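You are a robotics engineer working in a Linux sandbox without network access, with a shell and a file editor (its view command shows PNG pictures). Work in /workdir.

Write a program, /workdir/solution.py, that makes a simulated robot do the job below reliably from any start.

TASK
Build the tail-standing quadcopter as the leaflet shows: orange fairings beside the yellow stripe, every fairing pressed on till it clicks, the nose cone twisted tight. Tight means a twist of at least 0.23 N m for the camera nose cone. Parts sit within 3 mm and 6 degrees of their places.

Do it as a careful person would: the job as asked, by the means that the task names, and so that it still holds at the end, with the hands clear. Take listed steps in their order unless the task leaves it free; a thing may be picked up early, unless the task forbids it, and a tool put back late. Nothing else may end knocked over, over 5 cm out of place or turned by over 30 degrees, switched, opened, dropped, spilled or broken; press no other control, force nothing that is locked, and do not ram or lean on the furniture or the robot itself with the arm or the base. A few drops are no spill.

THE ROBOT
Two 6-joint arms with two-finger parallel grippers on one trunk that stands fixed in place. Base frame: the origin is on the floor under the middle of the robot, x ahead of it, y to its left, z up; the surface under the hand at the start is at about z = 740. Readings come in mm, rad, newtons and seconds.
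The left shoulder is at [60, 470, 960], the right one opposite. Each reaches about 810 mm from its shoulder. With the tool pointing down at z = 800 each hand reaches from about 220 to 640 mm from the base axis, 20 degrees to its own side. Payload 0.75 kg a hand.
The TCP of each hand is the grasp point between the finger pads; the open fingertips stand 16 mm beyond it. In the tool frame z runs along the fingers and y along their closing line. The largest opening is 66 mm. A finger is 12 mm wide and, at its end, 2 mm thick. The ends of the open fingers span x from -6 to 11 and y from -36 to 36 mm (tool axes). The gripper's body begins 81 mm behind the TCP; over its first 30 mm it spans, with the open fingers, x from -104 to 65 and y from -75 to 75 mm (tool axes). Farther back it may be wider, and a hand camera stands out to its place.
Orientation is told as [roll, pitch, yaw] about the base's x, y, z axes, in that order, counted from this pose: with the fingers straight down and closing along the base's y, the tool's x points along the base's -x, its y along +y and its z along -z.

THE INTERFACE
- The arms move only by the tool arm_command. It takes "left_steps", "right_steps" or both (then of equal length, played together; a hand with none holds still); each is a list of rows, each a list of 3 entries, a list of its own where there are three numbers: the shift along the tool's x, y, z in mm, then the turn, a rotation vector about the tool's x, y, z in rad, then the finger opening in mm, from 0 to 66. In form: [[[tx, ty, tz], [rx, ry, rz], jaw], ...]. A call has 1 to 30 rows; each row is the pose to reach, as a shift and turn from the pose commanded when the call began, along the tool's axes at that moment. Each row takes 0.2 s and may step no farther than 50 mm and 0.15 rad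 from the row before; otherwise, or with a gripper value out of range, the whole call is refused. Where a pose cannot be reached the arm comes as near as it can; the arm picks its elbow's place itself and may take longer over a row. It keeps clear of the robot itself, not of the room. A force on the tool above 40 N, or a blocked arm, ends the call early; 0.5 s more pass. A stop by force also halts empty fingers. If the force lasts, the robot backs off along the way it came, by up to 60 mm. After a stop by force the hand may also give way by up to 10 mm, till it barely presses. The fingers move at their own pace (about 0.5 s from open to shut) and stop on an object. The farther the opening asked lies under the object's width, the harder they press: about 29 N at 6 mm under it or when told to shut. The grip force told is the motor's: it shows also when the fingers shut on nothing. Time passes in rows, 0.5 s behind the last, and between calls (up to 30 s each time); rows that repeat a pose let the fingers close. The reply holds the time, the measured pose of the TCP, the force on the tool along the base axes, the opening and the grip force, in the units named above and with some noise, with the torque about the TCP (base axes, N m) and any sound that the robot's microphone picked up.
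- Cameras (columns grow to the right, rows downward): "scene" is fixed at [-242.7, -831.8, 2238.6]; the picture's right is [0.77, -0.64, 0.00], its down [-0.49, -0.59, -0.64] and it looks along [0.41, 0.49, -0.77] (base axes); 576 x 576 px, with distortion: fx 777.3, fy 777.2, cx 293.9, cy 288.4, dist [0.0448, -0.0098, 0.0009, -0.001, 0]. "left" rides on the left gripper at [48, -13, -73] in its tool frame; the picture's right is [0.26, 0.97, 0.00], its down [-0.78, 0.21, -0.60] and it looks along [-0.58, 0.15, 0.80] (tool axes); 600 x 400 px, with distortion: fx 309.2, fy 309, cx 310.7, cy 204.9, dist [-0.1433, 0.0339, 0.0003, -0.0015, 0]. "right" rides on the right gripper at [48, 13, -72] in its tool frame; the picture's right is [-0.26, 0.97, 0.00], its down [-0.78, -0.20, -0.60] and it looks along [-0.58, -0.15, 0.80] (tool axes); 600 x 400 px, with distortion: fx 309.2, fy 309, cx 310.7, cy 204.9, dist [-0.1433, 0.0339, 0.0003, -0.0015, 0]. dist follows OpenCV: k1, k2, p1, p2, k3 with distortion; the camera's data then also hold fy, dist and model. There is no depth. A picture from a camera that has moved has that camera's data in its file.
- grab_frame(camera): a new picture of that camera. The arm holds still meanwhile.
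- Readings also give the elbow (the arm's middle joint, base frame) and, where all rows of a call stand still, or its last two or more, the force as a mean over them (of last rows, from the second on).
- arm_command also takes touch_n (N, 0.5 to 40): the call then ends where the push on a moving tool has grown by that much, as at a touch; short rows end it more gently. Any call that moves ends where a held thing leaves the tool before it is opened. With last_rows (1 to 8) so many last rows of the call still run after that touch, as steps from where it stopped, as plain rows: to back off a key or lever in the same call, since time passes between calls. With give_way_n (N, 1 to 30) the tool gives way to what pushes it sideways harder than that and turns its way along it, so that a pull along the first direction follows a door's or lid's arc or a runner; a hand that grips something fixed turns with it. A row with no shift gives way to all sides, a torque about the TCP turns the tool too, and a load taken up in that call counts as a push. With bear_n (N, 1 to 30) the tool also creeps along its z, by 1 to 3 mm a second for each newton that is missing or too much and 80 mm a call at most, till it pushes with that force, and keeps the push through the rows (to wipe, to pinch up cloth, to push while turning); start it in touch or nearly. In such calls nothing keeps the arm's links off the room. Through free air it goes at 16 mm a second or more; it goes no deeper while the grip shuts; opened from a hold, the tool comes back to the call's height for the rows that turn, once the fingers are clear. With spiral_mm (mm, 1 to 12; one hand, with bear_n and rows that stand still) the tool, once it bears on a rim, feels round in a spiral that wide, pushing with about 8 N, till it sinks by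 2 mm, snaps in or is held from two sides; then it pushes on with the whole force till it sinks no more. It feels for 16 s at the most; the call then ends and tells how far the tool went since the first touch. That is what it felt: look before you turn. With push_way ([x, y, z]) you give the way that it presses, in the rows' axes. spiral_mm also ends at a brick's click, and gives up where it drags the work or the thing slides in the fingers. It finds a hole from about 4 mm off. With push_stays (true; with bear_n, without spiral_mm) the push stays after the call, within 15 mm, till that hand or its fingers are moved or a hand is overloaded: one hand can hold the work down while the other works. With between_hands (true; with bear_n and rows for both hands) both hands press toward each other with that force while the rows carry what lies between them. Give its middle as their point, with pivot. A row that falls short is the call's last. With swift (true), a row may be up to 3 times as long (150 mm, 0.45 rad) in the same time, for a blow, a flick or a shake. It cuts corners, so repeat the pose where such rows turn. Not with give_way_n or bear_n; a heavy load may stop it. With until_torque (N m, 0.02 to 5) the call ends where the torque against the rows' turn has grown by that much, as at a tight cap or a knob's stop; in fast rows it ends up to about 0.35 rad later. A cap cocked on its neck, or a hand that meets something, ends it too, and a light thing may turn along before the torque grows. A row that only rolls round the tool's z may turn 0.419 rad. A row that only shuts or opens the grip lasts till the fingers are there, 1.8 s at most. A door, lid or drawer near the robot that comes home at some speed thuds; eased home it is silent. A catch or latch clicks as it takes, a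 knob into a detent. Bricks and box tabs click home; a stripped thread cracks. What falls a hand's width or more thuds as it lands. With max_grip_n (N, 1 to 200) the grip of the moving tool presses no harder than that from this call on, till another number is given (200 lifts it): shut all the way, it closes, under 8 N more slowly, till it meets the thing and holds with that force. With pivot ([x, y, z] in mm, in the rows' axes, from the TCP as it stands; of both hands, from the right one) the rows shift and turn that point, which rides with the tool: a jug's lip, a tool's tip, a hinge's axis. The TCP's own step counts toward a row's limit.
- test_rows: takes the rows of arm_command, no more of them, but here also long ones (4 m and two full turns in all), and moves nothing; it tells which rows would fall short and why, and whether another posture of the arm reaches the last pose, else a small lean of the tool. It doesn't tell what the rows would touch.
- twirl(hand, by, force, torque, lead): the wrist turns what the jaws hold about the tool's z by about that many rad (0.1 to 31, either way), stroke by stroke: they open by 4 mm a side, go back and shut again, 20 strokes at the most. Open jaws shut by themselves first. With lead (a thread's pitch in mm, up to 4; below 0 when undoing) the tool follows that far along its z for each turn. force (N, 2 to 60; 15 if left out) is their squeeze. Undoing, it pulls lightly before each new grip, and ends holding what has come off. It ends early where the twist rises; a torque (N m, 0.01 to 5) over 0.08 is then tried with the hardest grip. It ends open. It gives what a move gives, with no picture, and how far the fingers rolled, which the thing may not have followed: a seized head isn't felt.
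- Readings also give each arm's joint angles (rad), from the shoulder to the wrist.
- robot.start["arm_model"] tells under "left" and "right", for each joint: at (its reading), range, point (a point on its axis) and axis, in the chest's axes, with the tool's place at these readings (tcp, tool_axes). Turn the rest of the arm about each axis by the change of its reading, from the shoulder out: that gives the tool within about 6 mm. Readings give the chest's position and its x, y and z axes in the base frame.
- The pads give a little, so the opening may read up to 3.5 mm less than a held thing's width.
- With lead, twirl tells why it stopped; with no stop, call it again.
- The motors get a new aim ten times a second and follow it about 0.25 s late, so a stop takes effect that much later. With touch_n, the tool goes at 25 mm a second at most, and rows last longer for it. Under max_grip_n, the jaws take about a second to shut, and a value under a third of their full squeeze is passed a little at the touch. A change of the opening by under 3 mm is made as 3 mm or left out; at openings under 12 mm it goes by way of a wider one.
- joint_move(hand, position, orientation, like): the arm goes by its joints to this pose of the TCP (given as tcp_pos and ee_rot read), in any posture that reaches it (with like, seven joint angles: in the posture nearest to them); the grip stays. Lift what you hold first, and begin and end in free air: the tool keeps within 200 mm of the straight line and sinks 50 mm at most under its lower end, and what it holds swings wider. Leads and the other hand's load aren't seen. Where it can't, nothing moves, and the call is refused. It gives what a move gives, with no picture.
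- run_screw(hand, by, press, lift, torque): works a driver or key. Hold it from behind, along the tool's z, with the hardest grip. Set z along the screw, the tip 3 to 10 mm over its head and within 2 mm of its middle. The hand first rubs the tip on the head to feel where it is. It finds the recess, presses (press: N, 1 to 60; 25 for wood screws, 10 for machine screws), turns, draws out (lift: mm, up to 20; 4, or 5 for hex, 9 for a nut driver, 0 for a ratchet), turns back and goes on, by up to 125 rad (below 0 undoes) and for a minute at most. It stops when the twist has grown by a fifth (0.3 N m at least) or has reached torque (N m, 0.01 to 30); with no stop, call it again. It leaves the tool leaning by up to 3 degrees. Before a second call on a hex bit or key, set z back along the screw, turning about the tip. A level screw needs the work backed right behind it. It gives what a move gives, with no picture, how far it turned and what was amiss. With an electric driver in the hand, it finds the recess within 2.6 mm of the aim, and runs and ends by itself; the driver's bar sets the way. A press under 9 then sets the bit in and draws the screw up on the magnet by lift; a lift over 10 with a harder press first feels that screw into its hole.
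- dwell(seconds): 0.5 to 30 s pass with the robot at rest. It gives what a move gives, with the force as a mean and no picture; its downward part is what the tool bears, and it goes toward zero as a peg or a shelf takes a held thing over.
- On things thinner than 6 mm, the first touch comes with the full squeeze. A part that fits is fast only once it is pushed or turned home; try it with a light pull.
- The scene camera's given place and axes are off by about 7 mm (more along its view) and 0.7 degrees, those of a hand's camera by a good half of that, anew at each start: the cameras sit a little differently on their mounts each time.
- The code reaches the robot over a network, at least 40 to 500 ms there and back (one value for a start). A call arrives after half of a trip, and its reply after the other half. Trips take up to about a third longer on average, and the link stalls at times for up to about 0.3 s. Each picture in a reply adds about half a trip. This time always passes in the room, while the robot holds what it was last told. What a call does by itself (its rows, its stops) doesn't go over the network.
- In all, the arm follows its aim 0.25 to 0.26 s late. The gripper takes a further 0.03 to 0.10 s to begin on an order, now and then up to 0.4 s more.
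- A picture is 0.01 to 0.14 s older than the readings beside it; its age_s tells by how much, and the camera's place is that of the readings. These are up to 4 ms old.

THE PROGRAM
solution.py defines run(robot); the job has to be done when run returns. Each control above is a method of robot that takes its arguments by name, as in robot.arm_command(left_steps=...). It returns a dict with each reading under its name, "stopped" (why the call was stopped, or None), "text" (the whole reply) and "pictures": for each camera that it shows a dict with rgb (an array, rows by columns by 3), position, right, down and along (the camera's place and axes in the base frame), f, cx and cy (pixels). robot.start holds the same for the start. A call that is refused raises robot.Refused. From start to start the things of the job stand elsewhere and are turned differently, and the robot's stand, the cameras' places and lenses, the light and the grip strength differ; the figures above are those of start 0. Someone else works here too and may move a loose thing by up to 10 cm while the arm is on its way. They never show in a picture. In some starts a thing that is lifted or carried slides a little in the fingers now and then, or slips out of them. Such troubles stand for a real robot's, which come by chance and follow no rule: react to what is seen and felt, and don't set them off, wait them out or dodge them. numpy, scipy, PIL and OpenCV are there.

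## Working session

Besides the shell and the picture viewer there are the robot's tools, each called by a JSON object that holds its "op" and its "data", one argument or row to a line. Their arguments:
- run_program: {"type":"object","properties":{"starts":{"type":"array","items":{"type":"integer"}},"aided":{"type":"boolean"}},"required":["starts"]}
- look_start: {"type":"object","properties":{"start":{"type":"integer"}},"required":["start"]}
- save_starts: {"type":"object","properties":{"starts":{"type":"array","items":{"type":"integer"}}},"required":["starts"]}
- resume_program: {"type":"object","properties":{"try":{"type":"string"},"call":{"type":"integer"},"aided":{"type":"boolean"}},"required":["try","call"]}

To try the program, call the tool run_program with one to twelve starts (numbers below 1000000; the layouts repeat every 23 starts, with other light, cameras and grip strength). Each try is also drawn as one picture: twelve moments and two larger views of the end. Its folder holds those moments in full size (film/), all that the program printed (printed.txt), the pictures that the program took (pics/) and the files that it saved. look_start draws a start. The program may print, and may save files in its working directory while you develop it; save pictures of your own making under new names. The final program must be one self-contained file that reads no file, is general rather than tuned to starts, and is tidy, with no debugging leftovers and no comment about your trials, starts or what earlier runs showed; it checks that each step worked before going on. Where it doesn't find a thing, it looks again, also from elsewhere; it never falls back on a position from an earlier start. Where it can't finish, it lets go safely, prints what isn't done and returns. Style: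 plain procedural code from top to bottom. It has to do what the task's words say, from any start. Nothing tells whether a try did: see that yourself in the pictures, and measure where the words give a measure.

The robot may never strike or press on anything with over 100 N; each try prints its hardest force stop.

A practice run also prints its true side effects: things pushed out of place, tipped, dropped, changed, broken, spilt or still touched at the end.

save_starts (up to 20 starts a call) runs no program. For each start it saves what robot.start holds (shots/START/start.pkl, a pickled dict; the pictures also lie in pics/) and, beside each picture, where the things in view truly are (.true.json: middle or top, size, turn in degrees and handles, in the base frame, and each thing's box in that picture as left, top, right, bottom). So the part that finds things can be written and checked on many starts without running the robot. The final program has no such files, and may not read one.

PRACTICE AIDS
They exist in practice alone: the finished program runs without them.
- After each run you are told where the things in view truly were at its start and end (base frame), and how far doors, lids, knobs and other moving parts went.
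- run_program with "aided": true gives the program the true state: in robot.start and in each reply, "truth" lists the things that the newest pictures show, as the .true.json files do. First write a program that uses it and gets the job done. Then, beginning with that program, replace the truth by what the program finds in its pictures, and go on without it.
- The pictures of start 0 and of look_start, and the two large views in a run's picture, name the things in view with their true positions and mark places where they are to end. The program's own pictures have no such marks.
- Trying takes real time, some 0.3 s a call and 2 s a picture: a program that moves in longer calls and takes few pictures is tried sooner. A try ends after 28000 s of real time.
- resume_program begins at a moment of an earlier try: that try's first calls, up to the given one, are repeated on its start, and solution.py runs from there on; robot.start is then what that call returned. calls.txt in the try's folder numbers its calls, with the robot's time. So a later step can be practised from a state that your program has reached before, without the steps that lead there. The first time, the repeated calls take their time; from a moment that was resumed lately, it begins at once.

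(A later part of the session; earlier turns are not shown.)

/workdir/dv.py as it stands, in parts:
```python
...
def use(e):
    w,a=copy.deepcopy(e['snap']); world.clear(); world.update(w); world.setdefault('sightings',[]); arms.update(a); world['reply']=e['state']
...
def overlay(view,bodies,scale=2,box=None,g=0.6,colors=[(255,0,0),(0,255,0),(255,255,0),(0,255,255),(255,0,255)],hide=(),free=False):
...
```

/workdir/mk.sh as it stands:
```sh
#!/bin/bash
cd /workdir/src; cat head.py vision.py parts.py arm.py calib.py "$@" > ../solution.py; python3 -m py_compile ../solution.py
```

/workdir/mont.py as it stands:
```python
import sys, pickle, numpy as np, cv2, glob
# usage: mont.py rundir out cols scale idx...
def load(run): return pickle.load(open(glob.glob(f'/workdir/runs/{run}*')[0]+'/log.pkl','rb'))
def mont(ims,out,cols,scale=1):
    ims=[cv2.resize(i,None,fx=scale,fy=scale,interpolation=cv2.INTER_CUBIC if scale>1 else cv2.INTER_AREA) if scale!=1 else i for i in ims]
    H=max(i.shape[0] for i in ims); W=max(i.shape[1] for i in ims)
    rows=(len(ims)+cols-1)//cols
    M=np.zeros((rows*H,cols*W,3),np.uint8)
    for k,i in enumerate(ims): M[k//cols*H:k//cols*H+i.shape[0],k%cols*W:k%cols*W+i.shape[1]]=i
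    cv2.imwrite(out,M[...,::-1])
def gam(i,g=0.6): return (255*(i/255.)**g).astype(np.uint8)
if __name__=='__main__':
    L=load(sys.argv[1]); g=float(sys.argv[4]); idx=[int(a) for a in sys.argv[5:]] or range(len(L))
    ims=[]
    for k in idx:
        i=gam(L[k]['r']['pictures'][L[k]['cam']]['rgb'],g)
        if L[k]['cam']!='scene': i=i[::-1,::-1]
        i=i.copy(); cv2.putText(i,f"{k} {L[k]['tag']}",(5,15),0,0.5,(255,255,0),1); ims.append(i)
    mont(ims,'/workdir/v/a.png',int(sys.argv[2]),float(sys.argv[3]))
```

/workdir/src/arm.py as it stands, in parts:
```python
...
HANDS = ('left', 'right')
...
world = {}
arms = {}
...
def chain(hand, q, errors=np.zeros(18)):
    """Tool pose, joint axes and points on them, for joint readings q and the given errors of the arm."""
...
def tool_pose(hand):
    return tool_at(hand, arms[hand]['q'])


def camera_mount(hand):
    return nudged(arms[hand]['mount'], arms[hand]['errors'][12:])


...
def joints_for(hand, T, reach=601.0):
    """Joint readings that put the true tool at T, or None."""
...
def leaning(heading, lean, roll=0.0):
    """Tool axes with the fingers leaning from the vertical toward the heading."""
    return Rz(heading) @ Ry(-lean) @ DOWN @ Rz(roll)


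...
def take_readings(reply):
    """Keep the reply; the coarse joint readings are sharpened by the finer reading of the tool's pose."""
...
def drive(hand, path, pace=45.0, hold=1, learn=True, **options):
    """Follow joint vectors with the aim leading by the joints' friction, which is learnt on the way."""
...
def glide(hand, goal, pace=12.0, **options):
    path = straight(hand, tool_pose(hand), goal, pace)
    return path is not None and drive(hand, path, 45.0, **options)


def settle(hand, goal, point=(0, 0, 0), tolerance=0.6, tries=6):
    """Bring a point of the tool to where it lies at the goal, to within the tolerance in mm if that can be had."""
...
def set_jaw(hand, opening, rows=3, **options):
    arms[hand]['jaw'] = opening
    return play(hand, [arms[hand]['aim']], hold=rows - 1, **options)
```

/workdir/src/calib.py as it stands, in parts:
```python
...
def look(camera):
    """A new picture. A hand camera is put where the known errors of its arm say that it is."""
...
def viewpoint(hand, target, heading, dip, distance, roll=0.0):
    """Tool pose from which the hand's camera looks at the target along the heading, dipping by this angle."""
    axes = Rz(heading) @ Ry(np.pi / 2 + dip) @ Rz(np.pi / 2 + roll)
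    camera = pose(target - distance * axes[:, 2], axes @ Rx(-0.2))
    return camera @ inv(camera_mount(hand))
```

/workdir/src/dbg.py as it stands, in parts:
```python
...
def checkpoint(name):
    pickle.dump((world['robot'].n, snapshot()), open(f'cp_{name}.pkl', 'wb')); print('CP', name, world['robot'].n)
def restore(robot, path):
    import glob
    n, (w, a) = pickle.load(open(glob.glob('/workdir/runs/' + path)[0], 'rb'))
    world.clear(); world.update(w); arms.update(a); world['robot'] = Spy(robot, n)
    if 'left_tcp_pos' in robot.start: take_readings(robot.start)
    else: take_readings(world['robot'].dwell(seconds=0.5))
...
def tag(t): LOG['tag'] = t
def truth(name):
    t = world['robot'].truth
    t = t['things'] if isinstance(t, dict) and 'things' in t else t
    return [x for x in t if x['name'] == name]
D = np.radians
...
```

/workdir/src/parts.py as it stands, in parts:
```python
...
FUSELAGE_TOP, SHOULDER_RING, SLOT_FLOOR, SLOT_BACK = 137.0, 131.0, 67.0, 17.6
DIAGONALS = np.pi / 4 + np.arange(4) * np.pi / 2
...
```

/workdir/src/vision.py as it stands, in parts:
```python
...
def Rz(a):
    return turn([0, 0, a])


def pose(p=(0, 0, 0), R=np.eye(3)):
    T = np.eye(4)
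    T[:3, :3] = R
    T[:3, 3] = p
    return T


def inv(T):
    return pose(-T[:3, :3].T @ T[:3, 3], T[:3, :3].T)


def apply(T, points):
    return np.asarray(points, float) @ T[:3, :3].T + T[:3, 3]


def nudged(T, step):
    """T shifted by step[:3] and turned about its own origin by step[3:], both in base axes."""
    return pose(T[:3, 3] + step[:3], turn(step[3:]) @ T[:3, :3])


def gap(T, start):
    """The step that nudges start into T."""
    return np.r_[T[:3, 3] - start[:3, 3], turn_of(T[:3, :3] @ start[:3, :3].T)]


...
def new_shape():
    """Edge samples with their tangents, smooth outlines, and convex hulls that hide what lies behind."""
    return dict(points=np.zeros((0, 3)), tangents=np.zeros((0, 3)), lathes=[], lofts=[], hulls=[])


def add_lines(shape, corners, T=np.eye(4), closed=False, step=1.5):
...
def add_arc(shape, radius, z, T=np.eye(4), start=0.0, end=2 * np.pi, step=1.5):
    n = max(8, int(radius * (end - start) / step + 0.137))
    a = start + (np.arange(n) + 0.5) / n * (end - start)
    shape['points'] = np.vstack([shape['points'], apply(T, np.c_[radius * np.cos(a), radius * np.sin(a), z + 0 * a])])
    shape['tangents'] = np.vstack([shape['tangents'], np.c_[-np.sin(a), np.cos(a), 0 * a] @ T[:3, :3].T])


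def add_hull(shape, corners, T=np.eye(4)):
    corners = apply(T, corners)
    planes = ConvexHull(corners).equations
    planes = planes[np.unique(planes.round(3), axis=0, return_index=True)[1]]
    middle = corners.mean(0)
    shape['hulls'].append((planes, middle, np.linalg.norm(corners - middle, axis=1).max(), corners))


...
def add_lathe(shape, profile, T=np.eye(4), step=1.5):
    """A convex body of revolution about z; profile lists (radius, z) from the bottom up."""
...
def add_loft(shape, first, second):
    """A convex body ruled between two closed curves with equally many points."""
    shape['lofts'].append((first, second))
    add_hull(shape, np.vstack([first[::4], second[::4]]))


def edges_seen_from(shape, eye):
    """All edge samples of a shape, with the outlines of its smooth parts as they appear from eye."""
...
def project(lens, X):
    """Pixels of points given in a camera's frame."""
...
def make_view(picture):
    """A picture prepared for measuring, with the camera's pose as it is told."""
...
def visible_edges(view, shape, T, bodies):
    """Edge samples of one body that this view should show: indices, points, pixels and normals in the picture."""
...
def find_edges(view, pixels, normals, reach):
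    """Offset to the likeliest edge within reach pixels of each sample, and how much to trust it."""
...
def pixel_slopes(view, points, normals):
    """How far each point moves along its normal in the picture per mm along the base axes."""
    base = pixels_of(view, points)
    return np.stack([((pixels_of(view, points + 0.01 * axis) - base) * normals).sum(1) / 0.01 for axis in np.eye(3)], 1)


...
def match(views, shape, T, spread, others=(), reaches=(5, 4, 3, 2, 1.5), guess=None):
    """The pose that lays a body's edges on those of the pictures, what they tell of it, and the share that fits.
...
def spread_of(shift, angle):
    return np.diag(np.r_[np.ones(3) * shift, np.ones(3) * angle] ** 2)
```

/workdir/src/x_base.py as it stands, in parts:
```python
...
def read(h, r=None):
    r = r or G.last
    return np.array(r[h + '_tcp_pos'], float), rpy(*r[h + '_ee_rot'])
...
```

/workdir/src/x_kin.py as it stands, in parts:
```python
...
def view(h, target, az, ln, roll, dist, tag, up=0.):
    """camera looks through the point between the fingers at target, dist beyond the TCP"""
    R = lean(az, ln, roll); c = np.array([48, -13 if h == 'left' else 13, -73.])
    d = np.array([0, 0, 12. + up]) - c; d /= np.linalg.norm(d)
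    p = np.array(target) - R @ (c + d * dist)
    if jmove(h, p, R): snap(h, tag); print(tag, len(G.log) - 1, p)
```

View /workdir/v/a.png

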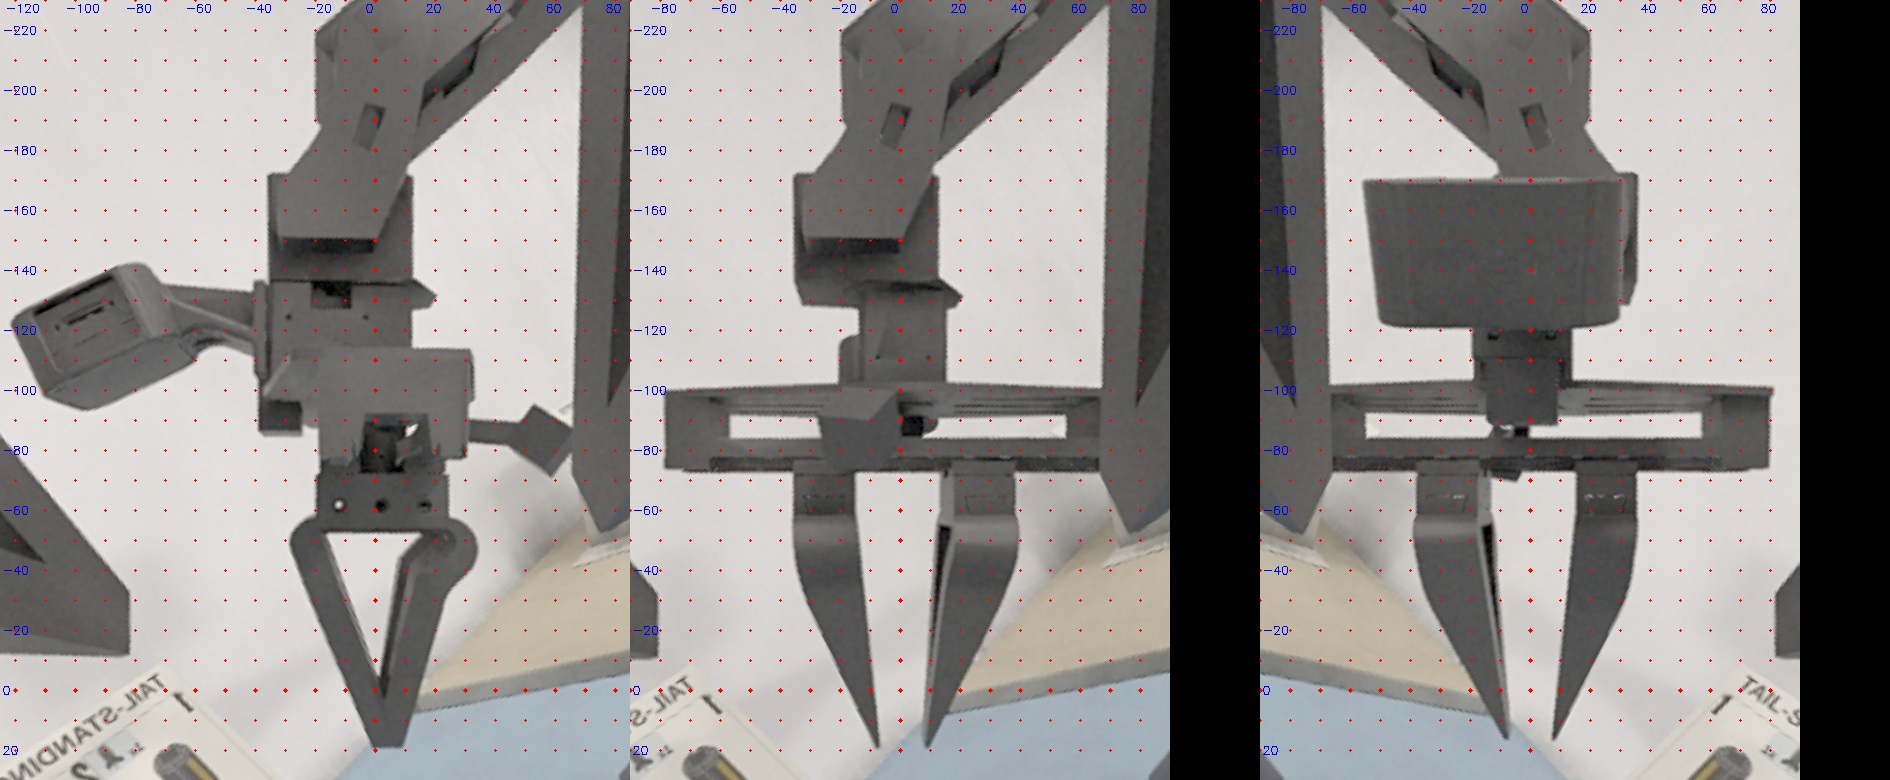

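```bash
cd /workdir && cat > src/hand.py <<'EOF'


# ---------------------------------------------------------------- the gripper's shape

def finger_shape(side):
    """One finger in tool axes, with the inner face of its tip at y = 0."""
    shape = new_shape()
    blade = [(x, y, z) for x0, x1, y0, y1, z in ((-0.7, 9, 0, 1.6, 16.7), (-14.5, 18, 3.3, 20.5, -17), (-22, 23.5, 5.2, 27, -35),
                                                 (-28, 26, 6.8, 28.5, -50)) for x in (x0, x1) for y in (y0, y1)]
    knuckle = [(22 + 12.3 * np.cos(a), y, -46 + 12.3 * np.sin(a)) for a in np.arange(12) * np.pi / 6 for y in (6, 28.5)]
    root = list(itertools.product((-20, 24), (7, 28.5), (-80, -50)))
    for corners in (blade, knuckle, root):
        add_hull(shape, np.array(corners) * [1, side, 1])
    return shape


FINGERS = {side: finger_shape(side) for side in (-1, 1)}


def fingers_of(hand):
    return [(FINGERS[side], tool_pose(hand) @ pose((0, side * arms[hand]['width'] / 2, 0))) for side in (-1, 1)]


def finger_free(hand, view):
    """The part of a hand camera's picture that its own fingers leave free."""
    covered = np.zeros(view['free'].shape, np.uint8)
    for shape, T in fingers_of(hand):
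        for _, _, _, corners in shape['hulls'][:2]:
            share = np.linspace(0, 1, 7)[:, None, None, None]
            X = apply(inv(view['T']) @ T, (corners * share + corners[:, None] * (1 - share)).reshape(-1, 3))
            X = X[X[:, 2] > 0.45 * np.hypot(X[:, 0], X[:, 1])]
            if len(X) > 2:
                cv2.fillConvexPoly(covered, cv2.convexHull(project(view['lens'], X).astype(np.int32)), 1)
    doubt = np.sqrt(np.diag(world['spread'])[18 * HANDS.index(hand):][12:15].max())
    return cv2.distanceTransform(1 - covered, cv2.DIST_L2, 3) > 3 + 7 * doubt
EOF
cat > g2.py <<'EOF'
from dv import *
L=load('008'); use(L[-1]); L6=load('006_start0'); ims=[]
for k in [0,2,3,32,34,35]:
    e=L6[k]; h=e['cam']; take_readings(e['state']); v=make_view(e['r']['pictures'][h]); v['T']=tool_pose(h)@camera_mount(h); v['camera']=h
    v['free']=finger_free(h,v); im=overlay(v,[],1,free=True); ims.append(im)
mont(ims,'v/a.png',3)
EOF
python3 g2.py
```

```text
(no output)
```

View /workdir/v/a.png

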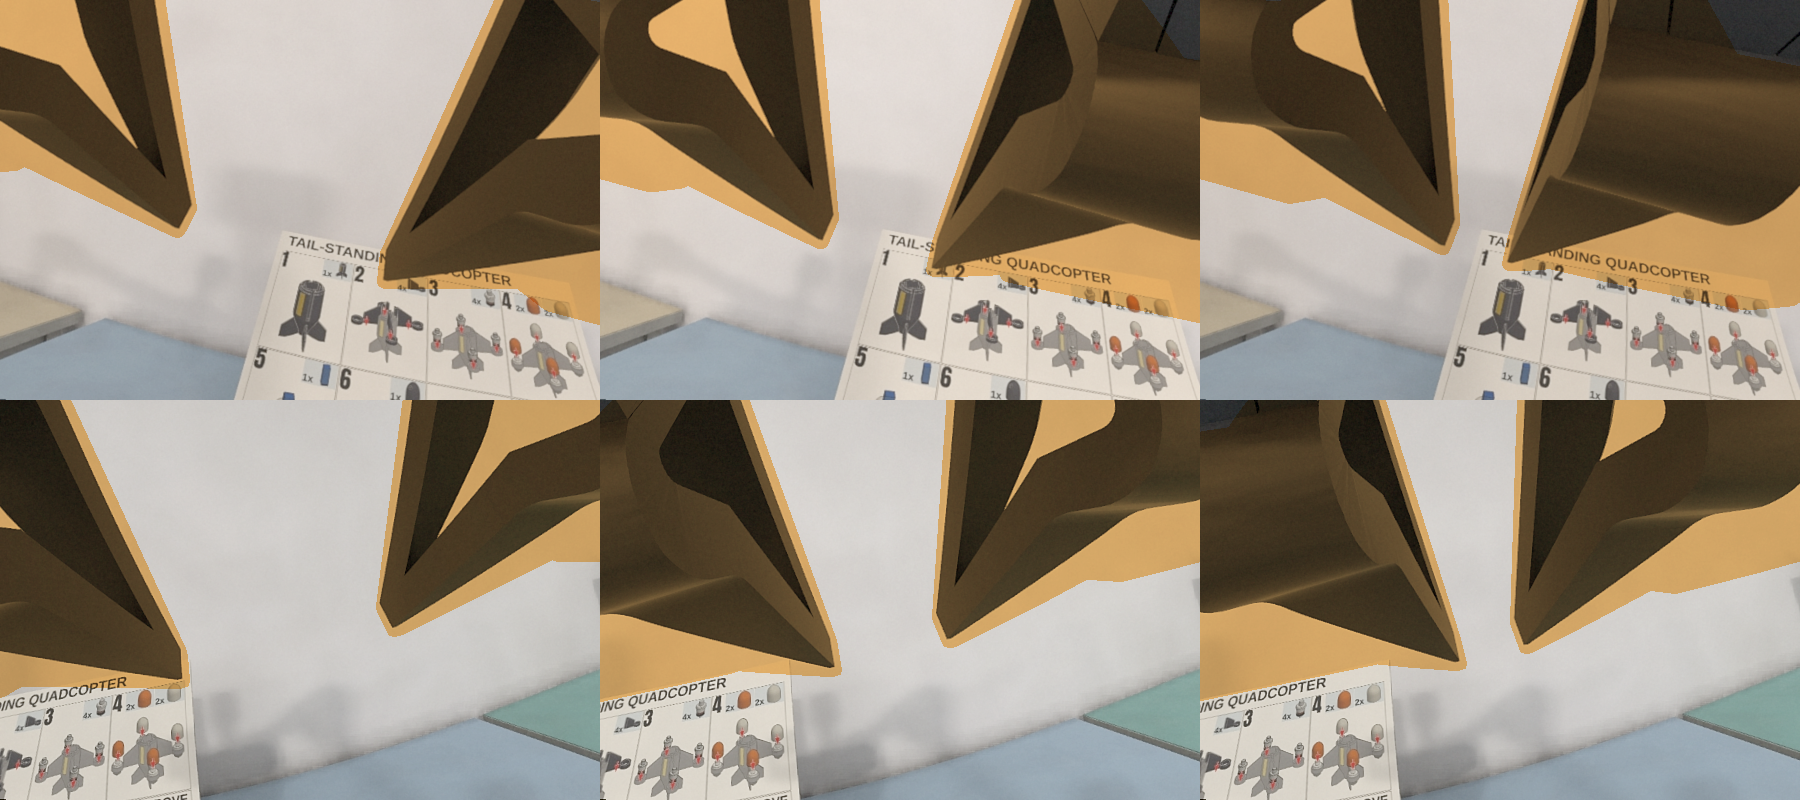

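```bash
cd /workdir && cat > g3.py <<'EOF'
from dv import *
from scipy.optimize import minimize
L=load('008'); use(L[-1]); L6=load('006_start0'); V=[]
for k in [0,1,2,3,4,32,33,34,35,36]:
    e=L6[k]; h=e['cam']; take_readings(e['state']); v=make_view(e['r']['pictures'][h]); v['T']=tool_pose(h)@camera_mount(h); v['camera']=h
    dark=(v['tone'].mean(2)<95).astype(np.uint8); dark=cv2.morphologyEx(dark,cv2.MORPH_OPEN,np.ones((3,3))); n,lab=cv2.connectedComponents(dark)
    dark=np.isin(lab,[l for l in np.unique(lab[-1]) if l>0]); n,lab=cv2.connectedComponents((~dark).astype(np.uint8)); dark=lab!=lab[20,300]
    V.append((v,dark,inv(v['T'])@tool_pose(h),arms[h]['width']))
def hulls(p):
    blade=[(x,y,z) for x0,x1,y0,y1,z in ((p[0],p[1],p[2],p[3],p[4]),(p[5],p[6],p[7],p[8],-17),(p[9],p[10],p[11],p[12],-35),(p[13],p[14],p[15],p[16],-50)) for x in (x0,x1) for y in (y0,y1)]
    kn=[(p[17]+p[19]*np.cos(a),y,p[18]+p[19]*np.sin(a)) for a in np.arange(12)*np.pi/6 for y in (p[20],p[21])]
    return np.array(blade),np.array(kn)
p0=np.array([-0.7,9,0,1.6,16.7,-14.5,17,3.3,18,-22,22,5.2,25,-28,24,6.8,27,21,-47,11,6,27])
def cover(p,v,C,w):
    c=np.zeros((400,600),np.uint8)
    for side in (-1,1):
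        for H in hulls(p):
            H=H*[1,side,1]+[0,side*w/2,0]; s=np.linspace(0,1,5)[:,None,None,None]; X=apply(C,(H*s+H[:,None]*(1-s)).reshape(-1,3)); X=X[X[:,2]>0.45*np.hypot(X[:,0],X[:,1])]
            if len(X)>2: cv2.fillConvexPoly(c,cv2.convexHull((project(v['lens'],X)*8).astype(np.int32)),1,shift=3)
    return c>0
def cost(p):
    t=0
    for v,dark,C,w in V:
        c=cover(p,v,C,w)[:330]; d=dark[:330]; t+=(c&~d).sum()+4*(d&~c).sum()
    return t+30*((p-p0)**2).sum()
p=p0.copy(); best=cost(p); print(best)
for st in (1.5,1,0.5,0.5,0.25):
    for rep in range(2):
        for j in range(len(p)):
            for sg in (1,-1):
                q=p.copy(); q[j]+=sg*st; c=cost(q)
                if c<best: p,best=q,c; break
    print(best,p)
EOF
time python3 g3.py
```

```text
124937.0
23046.5 [ -0.7   7.5   0.    1.6  16.7 -14.5  14.    3.3  18.  -20.5  19.    6.7  23.5 -28.   22.5   8.3  25.5  18.  -48.5   9.5   6.   27. ]
16601.5 [ -0.7   7.5   0.    2.6  16.7 -13.5  14.    3.3  17.  -20.5  19.    5.7  23.5 -27.   22.5   8.3  25.5  18.  -49.5   9.5   7.   27. ]
15155.0 [ -1.2   7.5   0.    2.6  16.7 -13.5  14.5   3.3  16.5 -21.   19.    5.7  23.5 -27.   22.    8.3  26.   18.  -49.5   9.5   7.   26.5]
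15155.0 [ -1.2   7.5   0.    2.6  16.7 -13.5  14.5   3.3  16.5 -21.   19.    5.7  23.5 -27.   22.    8.3  26.   18.  -49.5   9.5   7.   26.5]
14853.125 [ -1.2    7.5    0.     2.6   16.7  -13.75  14.75   3.3   16.5  -20.75  19.     5.7   23.5  -26.75  22.     8.3   26.25  18.25 -49.75   9.5    7.    26.5 ]
real	0m6.618s
user	0m6.644s
sys	0m0.108s
```

```bash
cd /workdir && python3 - <<'EOF'
s=open('src/hand.py').read()
a=s.index("    blade = ["); b=s.index("    root = ")
s=s[:a]+"""    sections = ((-1.2, 7.8, 0, 2.4, 16.7), (-13.8, 14.8, 3.3, 16.5, -17), (-20.8, 19, 5.4, 23.5, -35), (-27, 22, 7.5, 26.5, -50))
    blade = [(x, y, z) for x0, x1, y0, y1, z in sections for x in (x0, x1) for y in (y0, y1)]
    knuckle = [(18.3 + 9.6 * np.cos(a), y, -49.7 + 9.6 * np.sin(a)) for a in np.arange(12) * np.pi / 6 for y in (7, 26.5)]
"""+s[b:]
s=s.replace("(-20, 24), (7, 28.5), (-80, -50)","(-18, 21), (7, 27), (-80, -50)")
open('src/hand.py','w').write(s)
EOF
cat > w1.py <<'EOF'
from dv import *
L8=load('008'); use(L8[-1]); L=load('005')
def cal_view(e):
    h=e['cam']; take_readings(e['state']); v=make_view(e['r']['pictures'][h]); v['T']=tool_pose(h)@camera_mount(h); v['camera']=h; v['free']=finger_free(h,v); v['told']=v['T'].copy(); return v
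OFF=world['jig'][:3,3]-[525,0,740]
if __name__=='__main__':
    B=pose(np.array([404,320,740])+OFF,Rz(D(-17)))@pose([-45,0,0]); ims=[]
    for e in L[6:18]:
        v=cal_view(e); eye=apply(inv(B),v['T'][:3,3]); print(eye)
        ims.append(overlay(v,[],3,(apply(B,[40,0,30]),200,170),g=0.45))
    mont(ims,'v/a.png',4,0.8)
EOF
python3 w1.py
```

```text
[ 32.71 -22.15 182.03]
[-26.61 -19.28 159.39]
[-21.46  32.05 158.29]
[ 23.2   69.37 162.4 ]
[ 20.86 134.04 130.36]
[ 22.82  12.01 179.1 ]
[ 79.09  62.97 156.41]
[-37.77  45.55 193.99]
[  5.56 -66.36 163.89]
[ 60.9  -75.19 165.01]
[  62.71 -138.34  134.39]
[103.09 -50.65 158.6 ]
```

View /workdir/v/a.png

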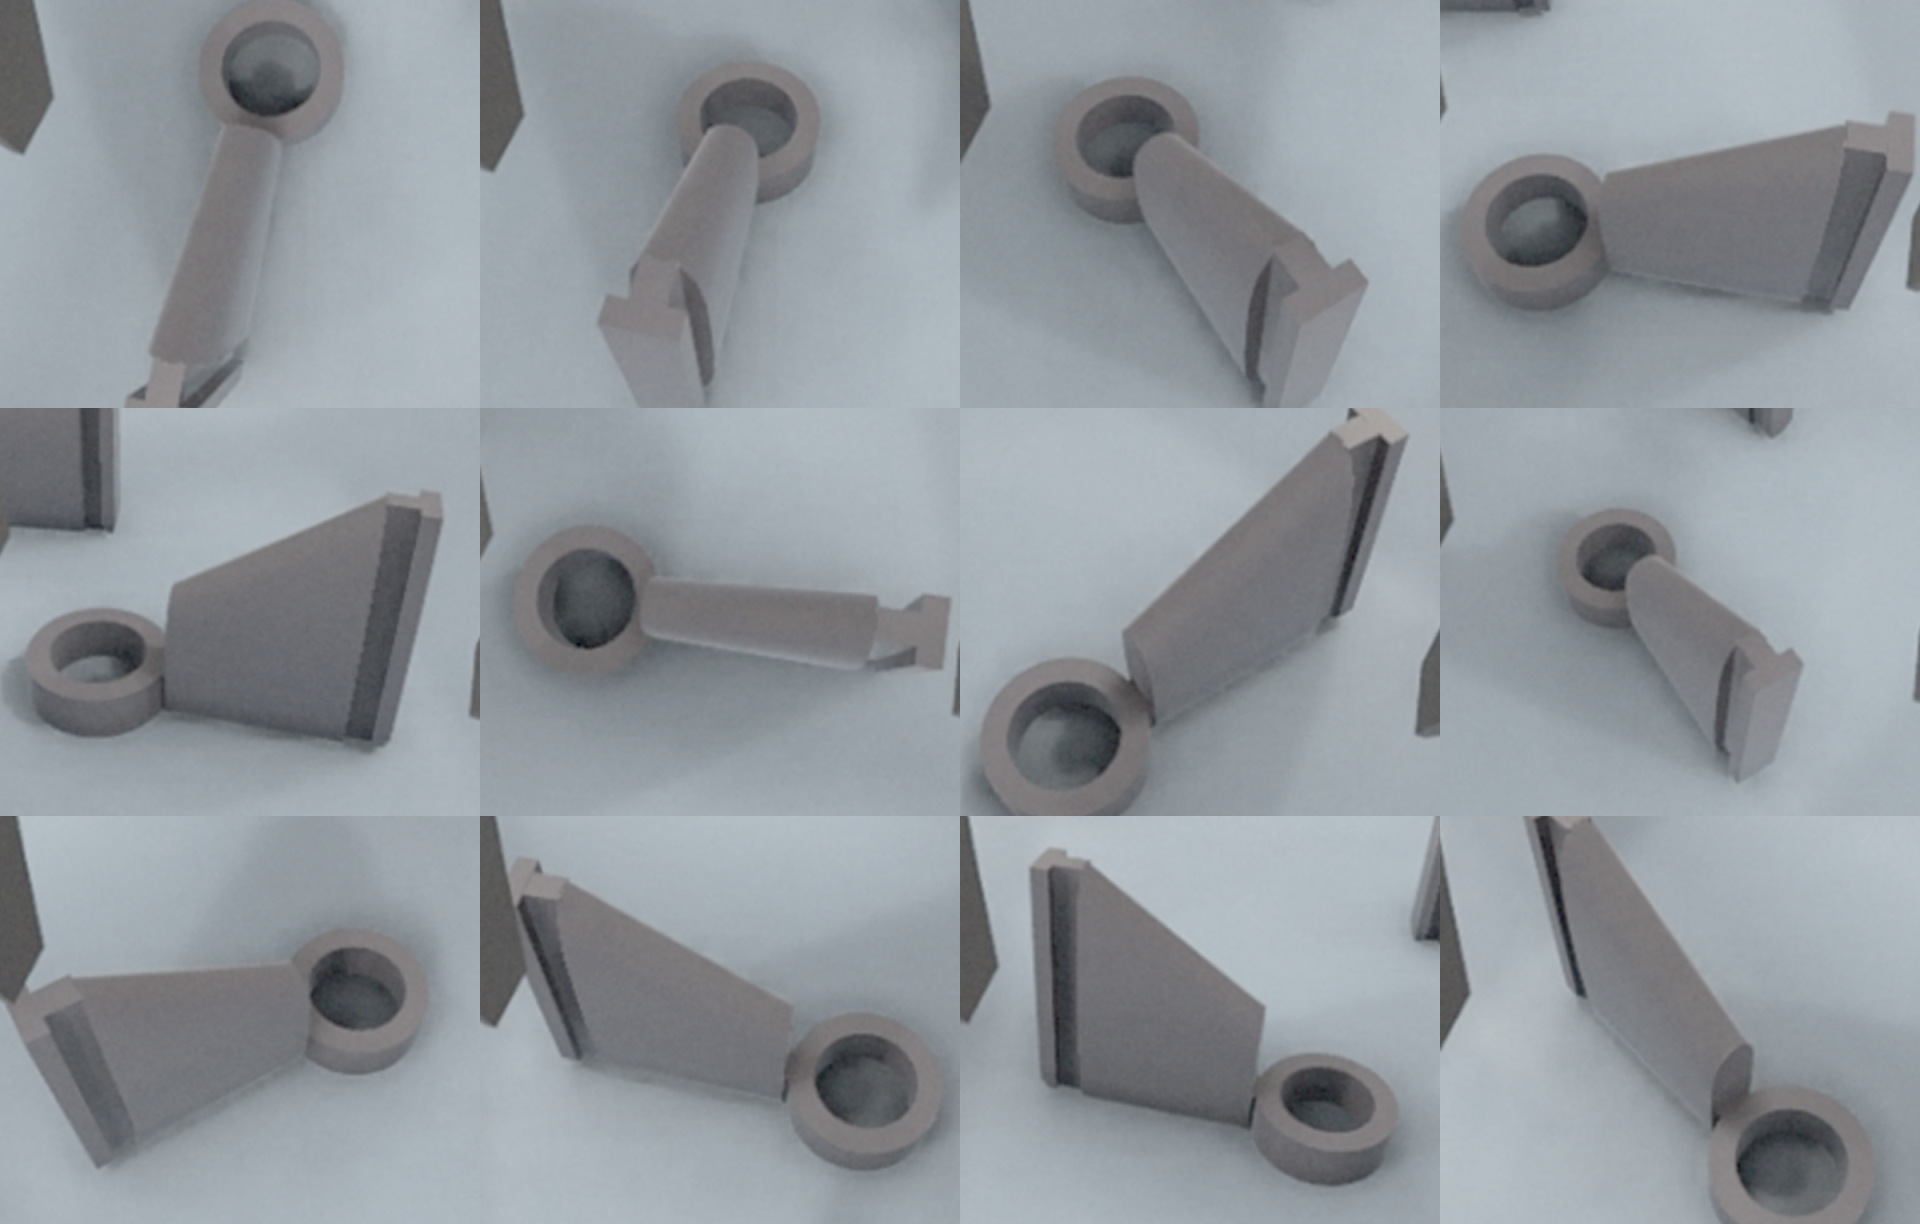

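```bash
cd /workdir && cat > fitdims.py <<'EOF'
from dv import *
def fitdims(views,build,P,free,reaches,cam=(0.3,0.001),pprior=2.):
    """views have 'B' (body pose), 'grp' (views sharing one body nudge), optional 'others', 'gsd' (6 prior sd)"""
    groups=sorted(set(v['grp'] for v in views))
    for reach,fp in reaches:
        s=build(P); fr=free if fp else []; S2=[build({**P,k:P[k]+0.01}) for k in fr]
        n=len(fr)+6*len(views)+6*len(groups); st=[]
        for i,v in enumerate(views):
            T=v['B']; keep,pts,uv,nr=visible_edges(v,s,T,[(s,T)]+v.get('others',[]))
            off,w=find_edges(v,uv,nr,reach); W=apply(T,pts); sl=pixel_slopes(v,W,nr); eye=apply(inv(T),v['T'][:3,3])
            J=np.zeros((len(W),n)); o=len(fr)+6*i; og=len(fr)+6*len(views)+6*groups.index(v['grp'])
            J[:,o:o+3]=-sl; J[:,o+3:o+6]=-np.cross(W-v['T'][:3,3],sl); J[:,og:og+3]=sl; J[:,og+3:og+6]=np.cross(W-T[:3,3],sl)
            n0=len(edges_seen_from(s,eye)[0])
            for j,s2 in enumerate(S2):
                p2=edges_seen_from(s2,eye)[0]
                if len(p2)!=n0: continue
                d=(p2[keep]-pts)/0.01; d[np.linalg.norm(d,axis=1)>40]=0; J[:,j]=((d@T[:3,:3].T)*sl).sum(1)
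            st.append((J,off,w,o,og))
        x=np.zeros(n)
        for it in range(6):
            H=np.zeros((n,n)); g=np.zeros(n); c=max(0.5,reach/(1.5+it))
            for v,(J,off,w,o,og) in zip(views,st):
                r=off-J@x; ww=w/(1+(r/c)**2)**2/c**2/4; H+=J.T@(J*ww[:,None]); g+=J.T@(ww*off)
                pr=1/np.repeat(cam,3)**2; H[o:o+6,o:o+6]+=np.diag(pr); g[o:o+6]-=pr*gap(v['T'],v['told'])
                v.setdefault('B0',v['B'].copy()); pr=1/np.array(v.get('gsd',[5,5,0.2,0.001,0.001,0.1]))**2/sum(u['grp']==v['grp'] for u in views)
                H[og:og+6,og:og+6]+=np.diag(pr); g[og:og+6]-=pr*gap(v['B'],v['B0'])
            H[:len(fr),:len(fr)]+=np.diag([1/(pprior if not k.startswith('a') else 0.2)**2 for k in fr]); x=np.linalg.solve(H,g)
        for j,k in enumerate(fr): P[k]+=x[j]
        q=[]
        for v,(J,off,w,o,og) in zip(views,st):
            v['T']=nudged(v['T'],x[o:o+6]); v['B']=nudged(v['B'],x[og:og+6]); r=off-J@x; q.append(((np.abs(r)<0.6)*w).sum()/max(len(w),1))
    sd=np.sqrt(np.diag(np.linalg.inv(H))); print(np.array(q)); print(', '.join('%s=%.2f'%(k,P[k])+('?' if k in fr and sd[fr.index(k)]>0.3 else '') for k in P))
    return P
EOF
cat > w2.py <<'EOF'
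from w1 import *
from fitdims import fitdims
def wing(p):
    s=new_shape(); h=p['w']/2; n=p['nw']/2; H=p['H']
    add_lines(s,[(x,y,H) for x,y in [(p['x1'],-n),(p['t'],-n),(p['t'],-h),(0,-h),(0,h),(p['t'],h),(p['t'],n),(p['x1'],n)]],step=1.2)
    for x in (0,p['t']):
        for y in (-h,h): add_lines(s,[(x,y,p['zc']),(x,y,H)])
    add_lines(s,[(p['c'],-h+p['c'],0),(p['c'],h-p['c'],0)],step=1.2)
    add_hull(s,[(x,y,z) for x in (0,p['t']) for y in (-h,h) for z in (p['zc'],H)])
    add_hull(s,[(x,y,z) for x in (p['t'],p['x1']) for y in (-n,n) for z in (0,H)])
    a=np.arange(128)*np.pi/64; u=np.cos(a); th=np.sin(a)*(1+p['a']*u+p['a2']*u*u)
    root=np.c_[p['x1']+0*a,p['tr']/2*th,np.maximum(0,p['r0']+(p['r1']-p['r0'])/2*(1+u))]; tip=np.c_[p['x2']+0*a,p['tt']/2*th,np.maximum(0,p['t0']+(p['t1']-p['t0'])/2*(1+u))]
    add_loft(s,root,tip)
    add_lines(s,root[::2],closed=True,step=9); add_lines(s,tip[::3],closed=True,step=9)
    T=pose((p['xr'],0,0))
    add_lathe(s,[(p['Ro'],0),(p['Ro'],p['h'])],T); add_arc(s,p['Ro'],p['h'],T); add_arc(s,p['Ri'],p['h'],T); add_arc(s,p['Ro2'],0.0,T)
    return s
P=dict(w=11.03,nw=5.36,t=4.25,x1=10.64,zc=3,c=0.5,H=64,a=0.1,a2=0,tr=14.4,tt=12.5,r0=-1,r1=65,t0=-1,t1=35,x2=53.7,xr=71.9,Ro=17.4,Ro2=17.4,Ri=11.7,h=12.3)
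if __name__=='__main__':
    B=pose(np.array([404,320,740])+OFF,Rz(D(-17)))@pose([-45,0,0]); V=[cal_view(e) for e in L[6:18]]
    m=match(V,wing(P),B,np.diag([4,4,1,.005,.005,.05])**2,reaches=(8,6,5,4,3,2)); print(gap(m['T'],B),m['share'])
    for v in V: v['B']=m['T']; v['grp']=0; v['gsd']=[5,5,0.5,0.002,0.002,0.1]
    fitdims(V,wing,P,[k for k in P if k not in('zc','H')],[(3,0),(3,1),(2,1),(2,1),(1.5,1),(1.5,1),(1.5,1)])
    print(gap(V[0]['B'],B)); print(np.array([gap(v['T'],v['told'])[:3] for v in V]).T)
    mont([overlay(V[k],[(wing(P),V[k]['B'])],3,(apply(B,[40,0,30]),200,170),g=0.45) for k in [1,2,4,6,9,10]],'v/a.png',3)
EOF
python3 w2.py
```

```text
[ 1.44  0.5   0.05 -0.    0.    0.  ] 0.6506648758770595
[0.71 0.61 0.75 0.77 0.8  0.66 0.76 0.76 0.75 0.76 0.79 0.8 ]
w=11.16, nw=5.27, t=4.26, x1=10.63, zc=3.00, c=0.94, H=64.00, a=-0.06, a2=0.46, tr=12.82, tt=11.98, r0=0.20?, r1=64.39, t0=-0.30?, t1=34.64, x2=53.82, xr=72.11, Ro=17.48, Ro2=17.52, Ri=11.77, h=11.74
[ 1.41  0.61  0.24  0.   -0.    0.  ]
[[-0.05  0.04  0.1   0.07 -0.12  0.21 -0.05 -0.11  0.05 -0.11 -0.11  0.08]
 [ 0.07  0.18 -0.03  0.11 -0.14  0.07 -0.08 -0.03 -0.15  0.01  0.09 -0.1 ]
 [ 0.01 -0.08 -0.08  0.    0.11  0.    0.09 -0.05 -0.1   0.04 -0.1   0.09]]
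```

View /workdir/v/a.png

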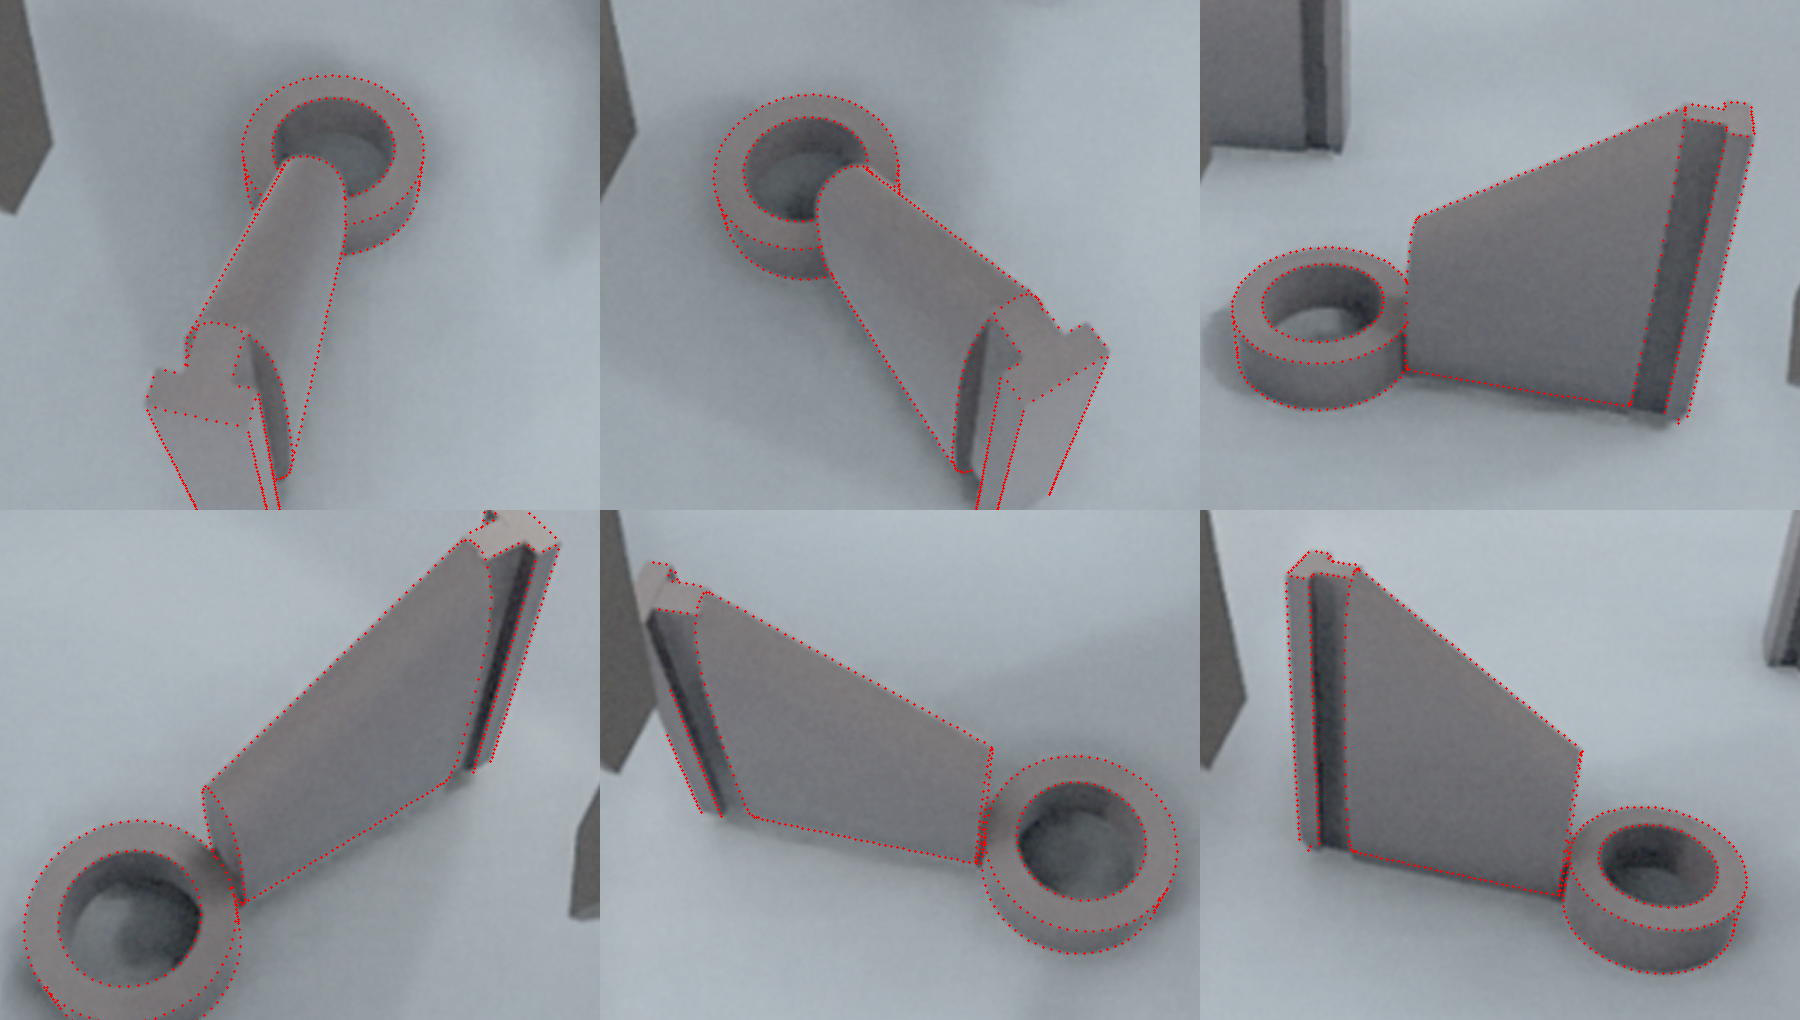

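```bash
cd /workdir && cat >> src/parts.py <<'EOF'


def wing_shape():
    """The origin is under the back of the rail and x runs toward the ring."""
    shape = new_shape()
    head, neck, height = 5.58, 2.63, 64.0
    half_rail = [(10.63, neck), (4.26, neck), (4.26, head), (0, head)]
    add_lines(shape, [(x, y, height) for x, y in half_rail] + [(x, -y, height) for x, y in half_rail[::-1]], step=1.2)
    for x, y in itertools.product((0, 4.26), (-head, head)):
        add_lines(shape, [(x, y, 3), (x, y, height)])
    add_lines(shape, [(0.9, 0.9 - head, 0), (0.9, head - 0.9, 0)], step=1.2)
    add_hull(shape, list(itertools.product((0, 4.26), (-head, head), (2, height))))
    add_hull(shape, list(itertools.product((4.26, 10.63), (-neck, neck), (0, height))))
    a = np.arange(128) * np.pi / 64
    up, across = np.cos(a), np.sin(a) * (1 - 0.06 * np.cos(a) + 0.46 * np.cos(a) ** 2)
    root = np.c_[10.63 + 0 * a, 6.41 * across, 32.2 * (1 + up)]
    tip = np.c_[53.82 + 0 * a, 6.0 * across, 17.3 * (1 + up)]
    add_loft(shape, root, tip)
    add_lines(shape, root[::2], closed=True, step=9)
    add_lines(shape, tip[::3], closed=True, step=9)
    T = pose((RING_PLACE, 0, 0))
    add_lathe(shape, [(17.48, 0), (17.48, RING_HEIGHT)], T)
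    for radius, z in ((17.48, 0), (17.48, RING_HEIGHT), (11.77, RING_HEIGHT)):
        add_arc(shape, radius, z, T)
    return shape


RING_PLACE, RING_HEIGHT = 72.1, 11.9
WING = wing_shape()
EOF
cat >> src/hand.py <<'EOF'


def palm_shape():
    """The rail that carries the fingers, the wrist and the two camera housings."""
    shape = new_shape()
    for box in (((-18, 26), (-76, 76), (-106, -73)), ((-38, 22), (-24, 24), (-235, -85)),
                ((-118, -38), (-30, 28), (-142, -90)), ((20, 68), (-28, 28), (-97, -70))):
        add_hull(shape, list(itertools.product(*box)))
    return shape


PALM = palm_shape()
FINGER_BALLS = np.array([(x, y, z, r) for xs, y, z, r in (
    ((1, 5.5), 1.5, 14.5, 2.2), ((-1, 3, 7), 3, 9, 3.2), ((-3, 2, 7), 5, 2, 4.5), ((-5, 1, 7), 7.3, -7, 5.8),
    ((-7, 0.5, 8), 10, -17, 7.5), ((-10, 0, 9), 13, -30, 9.5), ((-16, 0, 17), 17, -47, 11.5), ((-8, 11), 17, -65, 14)) for x in xs])
PALM_BALLS = np.array([(4, y, -90, 25) for y in range(-57, 58, 19)] + [(52, y, -82, 16) for y in (-13, 13)] + [(35, 0, -86, 14)]
                      + [(-83, y, -115, 32) for y in (-8, 8)] + [(-45, 0, -118, 22), (-8, 0, -125, 34), (-5, 0, -160, 38), (0, 0, -200, 42)])


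def gripper_of(hand):
    return fingers_of(hand) + [(PALM, tool_pose(hand))]


def balls_of(hand, q, width):
    """Spheres (x, y, z, radius) that cover the gripper, the forearm and what the hand holds."""
    tool, _, points = chain(hand, q, arms[hand]['errors'])
    finger = FINGER_BALLS + [0, width / 2, 0, 0]
    balls = np.vstack([finger, finger * [1, -1, 1, 1], PALM_BALLS])
    balls[:, :3] = apply(tool, balls[:, :3])
    share = np.linspace(0.15, 1, 6)[:, None]
    forearm = np.c_[points[3] + share * (points[2] - points[3]), np.full(6, 42)]
    return np.vstack([balls, forearm])


def clearance(balls, bodies, enough=60.0):
    """The least gap between the spheres and the bodies' hulls, or enough."""
    least = enough
    for shape, T in bodies:
        local = apply(inv(T), balls[:, :3])
        for planes, middle, radius, _ in shape['hulls']:
            near = np.linalg.norm(local - middle, axis=1) - balls[:, 3] - radius < least
            if near.any():
                least = min(least, ((local[near] @ planes[:, :3].T + planes[:, 3]).max(1) - balls[near, 3]).min())
    return least
EOF
cat > src/e9.py <<'EOF'
def park(hand):
    s = 1 if hand == 'left' else -1
    drive(hand, [joints_for(hand, pose([300, 430 * s, 1030], leaning(-0.2 * s, 0.2)))])
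TIP = np.array([3.3, 0, 13])
def grasp_pose(point, heading, lean, roll=0):
    R = leaning(heading, lean, roll); return pose(np.array(point) - R @ TIP, R)
def up(T, d): return nudged(T, np.array([0, 0, d, 0, 0, 0.]))
def in_hand(hand, views, shape, G, spread):
    vs = []
    for v, tool in views:
        u = dict(v); u['T'] = inv(tool) @ v['T']; vs.append(u)
    occ = [(s, inv(tool_pose(hand)) @ T) for s, T in gripper_of(hand)]
    return match(vs, shape, G, spread, occ, (9, 7, 5, 4, 3, 2, 1.5))
def status(h, G=None, goal=None):
    r = world['reply']; s = 'F %s w %.1f g %.0f lag %s' % (np.array(r[h + '_wrist_force']), r[h + '_gripper_width'], r[h + '_grasp_force'], (1000 * (arms[h]['aim'] - arms[h]['q'])).round(0))
    if G is not None:
        d = gap(inv(goal) @ tool_pose(h) @ G, pose()); s = '%s %s ' % (d[:3].round(1), np.degrees(d[3:]).round(1)) + s
    print(s)

@guarded
def run(robot):
    restore(robot, '008_start0/cp_cal.pkl')
    h = 'left'; off = world['jig'][:3, 3] - [525, 0, 740]
    W = pose(np.array([564, 131, 740]) + off, Rz(D(19))) @ pose([-45, 0, 0])
    tag('wing')
    drive(h, [joints_for(h, viewpoint(h, apply(W, [35, 0, 30]), -0.4, 0.8, 210))])
    v = look(h); m = match([v], WING, W, np.diag([4, 4, .3, .002, .002, .05]) ** 2, reaches=(8, 6, 5, 4, 3, 2)); print(gap(m['T'], W), m['share']); W = m['T']
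    lean = D(40); Gt = grasp_pose([24, 0, 26], 0, lean); T = W @ Gt; G = inv(Gt)
    arms[h]['jaw'] = 36
    drive(h, [joints_for(h, up(T, 70))]); glide(h, T); settle(h, T, TIP, 0.7); status(h, G, W)
    look(h); set_jaw(h, 0, 5); status(h, G, W); look(h)
    G = inv(tool_pose(h)) @ W
    glide(h, up(T, 60)); status(h); look(h)
    slot = world['jig'] @ pose(R=Rz(DIAGONALS[3])) @ pose([SLOT_BACK + 0.28, 0, FUSELAGE_TOP])
    glide(h, up(T, 175))
    glide(h, up(slot @ inv(G), 30)); glide(h, up(slot @ inv(G), 15))
    tag('held'); views = [(look(h), tool_pose(h))]
    for hd, dip in [(0.4, 0.5), (1.2, 0.5), (0.8, 0.3)]:
        drive('right', [joints_for('right', viewpoint('right', apply(slot, [20, 0, 20]), hd, dip, 210))]); views.append((look('right'), tool_pose(h)))
    for sub in ([0], [1], [2], [3], [0, 3], [0, 1, 2, 3]):
        m = in_hand(h, [views[i] for i in sub], WING, G, spread_of(2, 0.04)); d = gap(inv(G) @ m['T'], pose()); print(sub, d[:3], np.degrees(d[3:]), '%.2f %d' % (m['share'], m['count']))
    G = m['T']; arms[h]['G'] = G; world['slot'] = slot
    take_readings(world['robot'].dwell(seconds=0.5))
    checkpoint('hover')
    tag('ins'); tip = apply(G, [2, 0, 0])
    for z in (6, 3, 3, 3, 3):
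        glide(h, up(slot @ inv(G), z)); status(h, G, slot)
    look('right')
    for z in (-3, -6, -12, -20):
        glide(h, up(slot @ inv(G), z), learn=False); status(h, G, slot); look('right')
    look(h)
    set_jaw(h, 30, 4); look('right'); print(truth('wing'))
EOF
sed -i 's/calib.py "\$@"/calib.py hand.py "$@"/' mk.sh; ./mk.sh dbg.py e9.py
```

```text
(no output)
```

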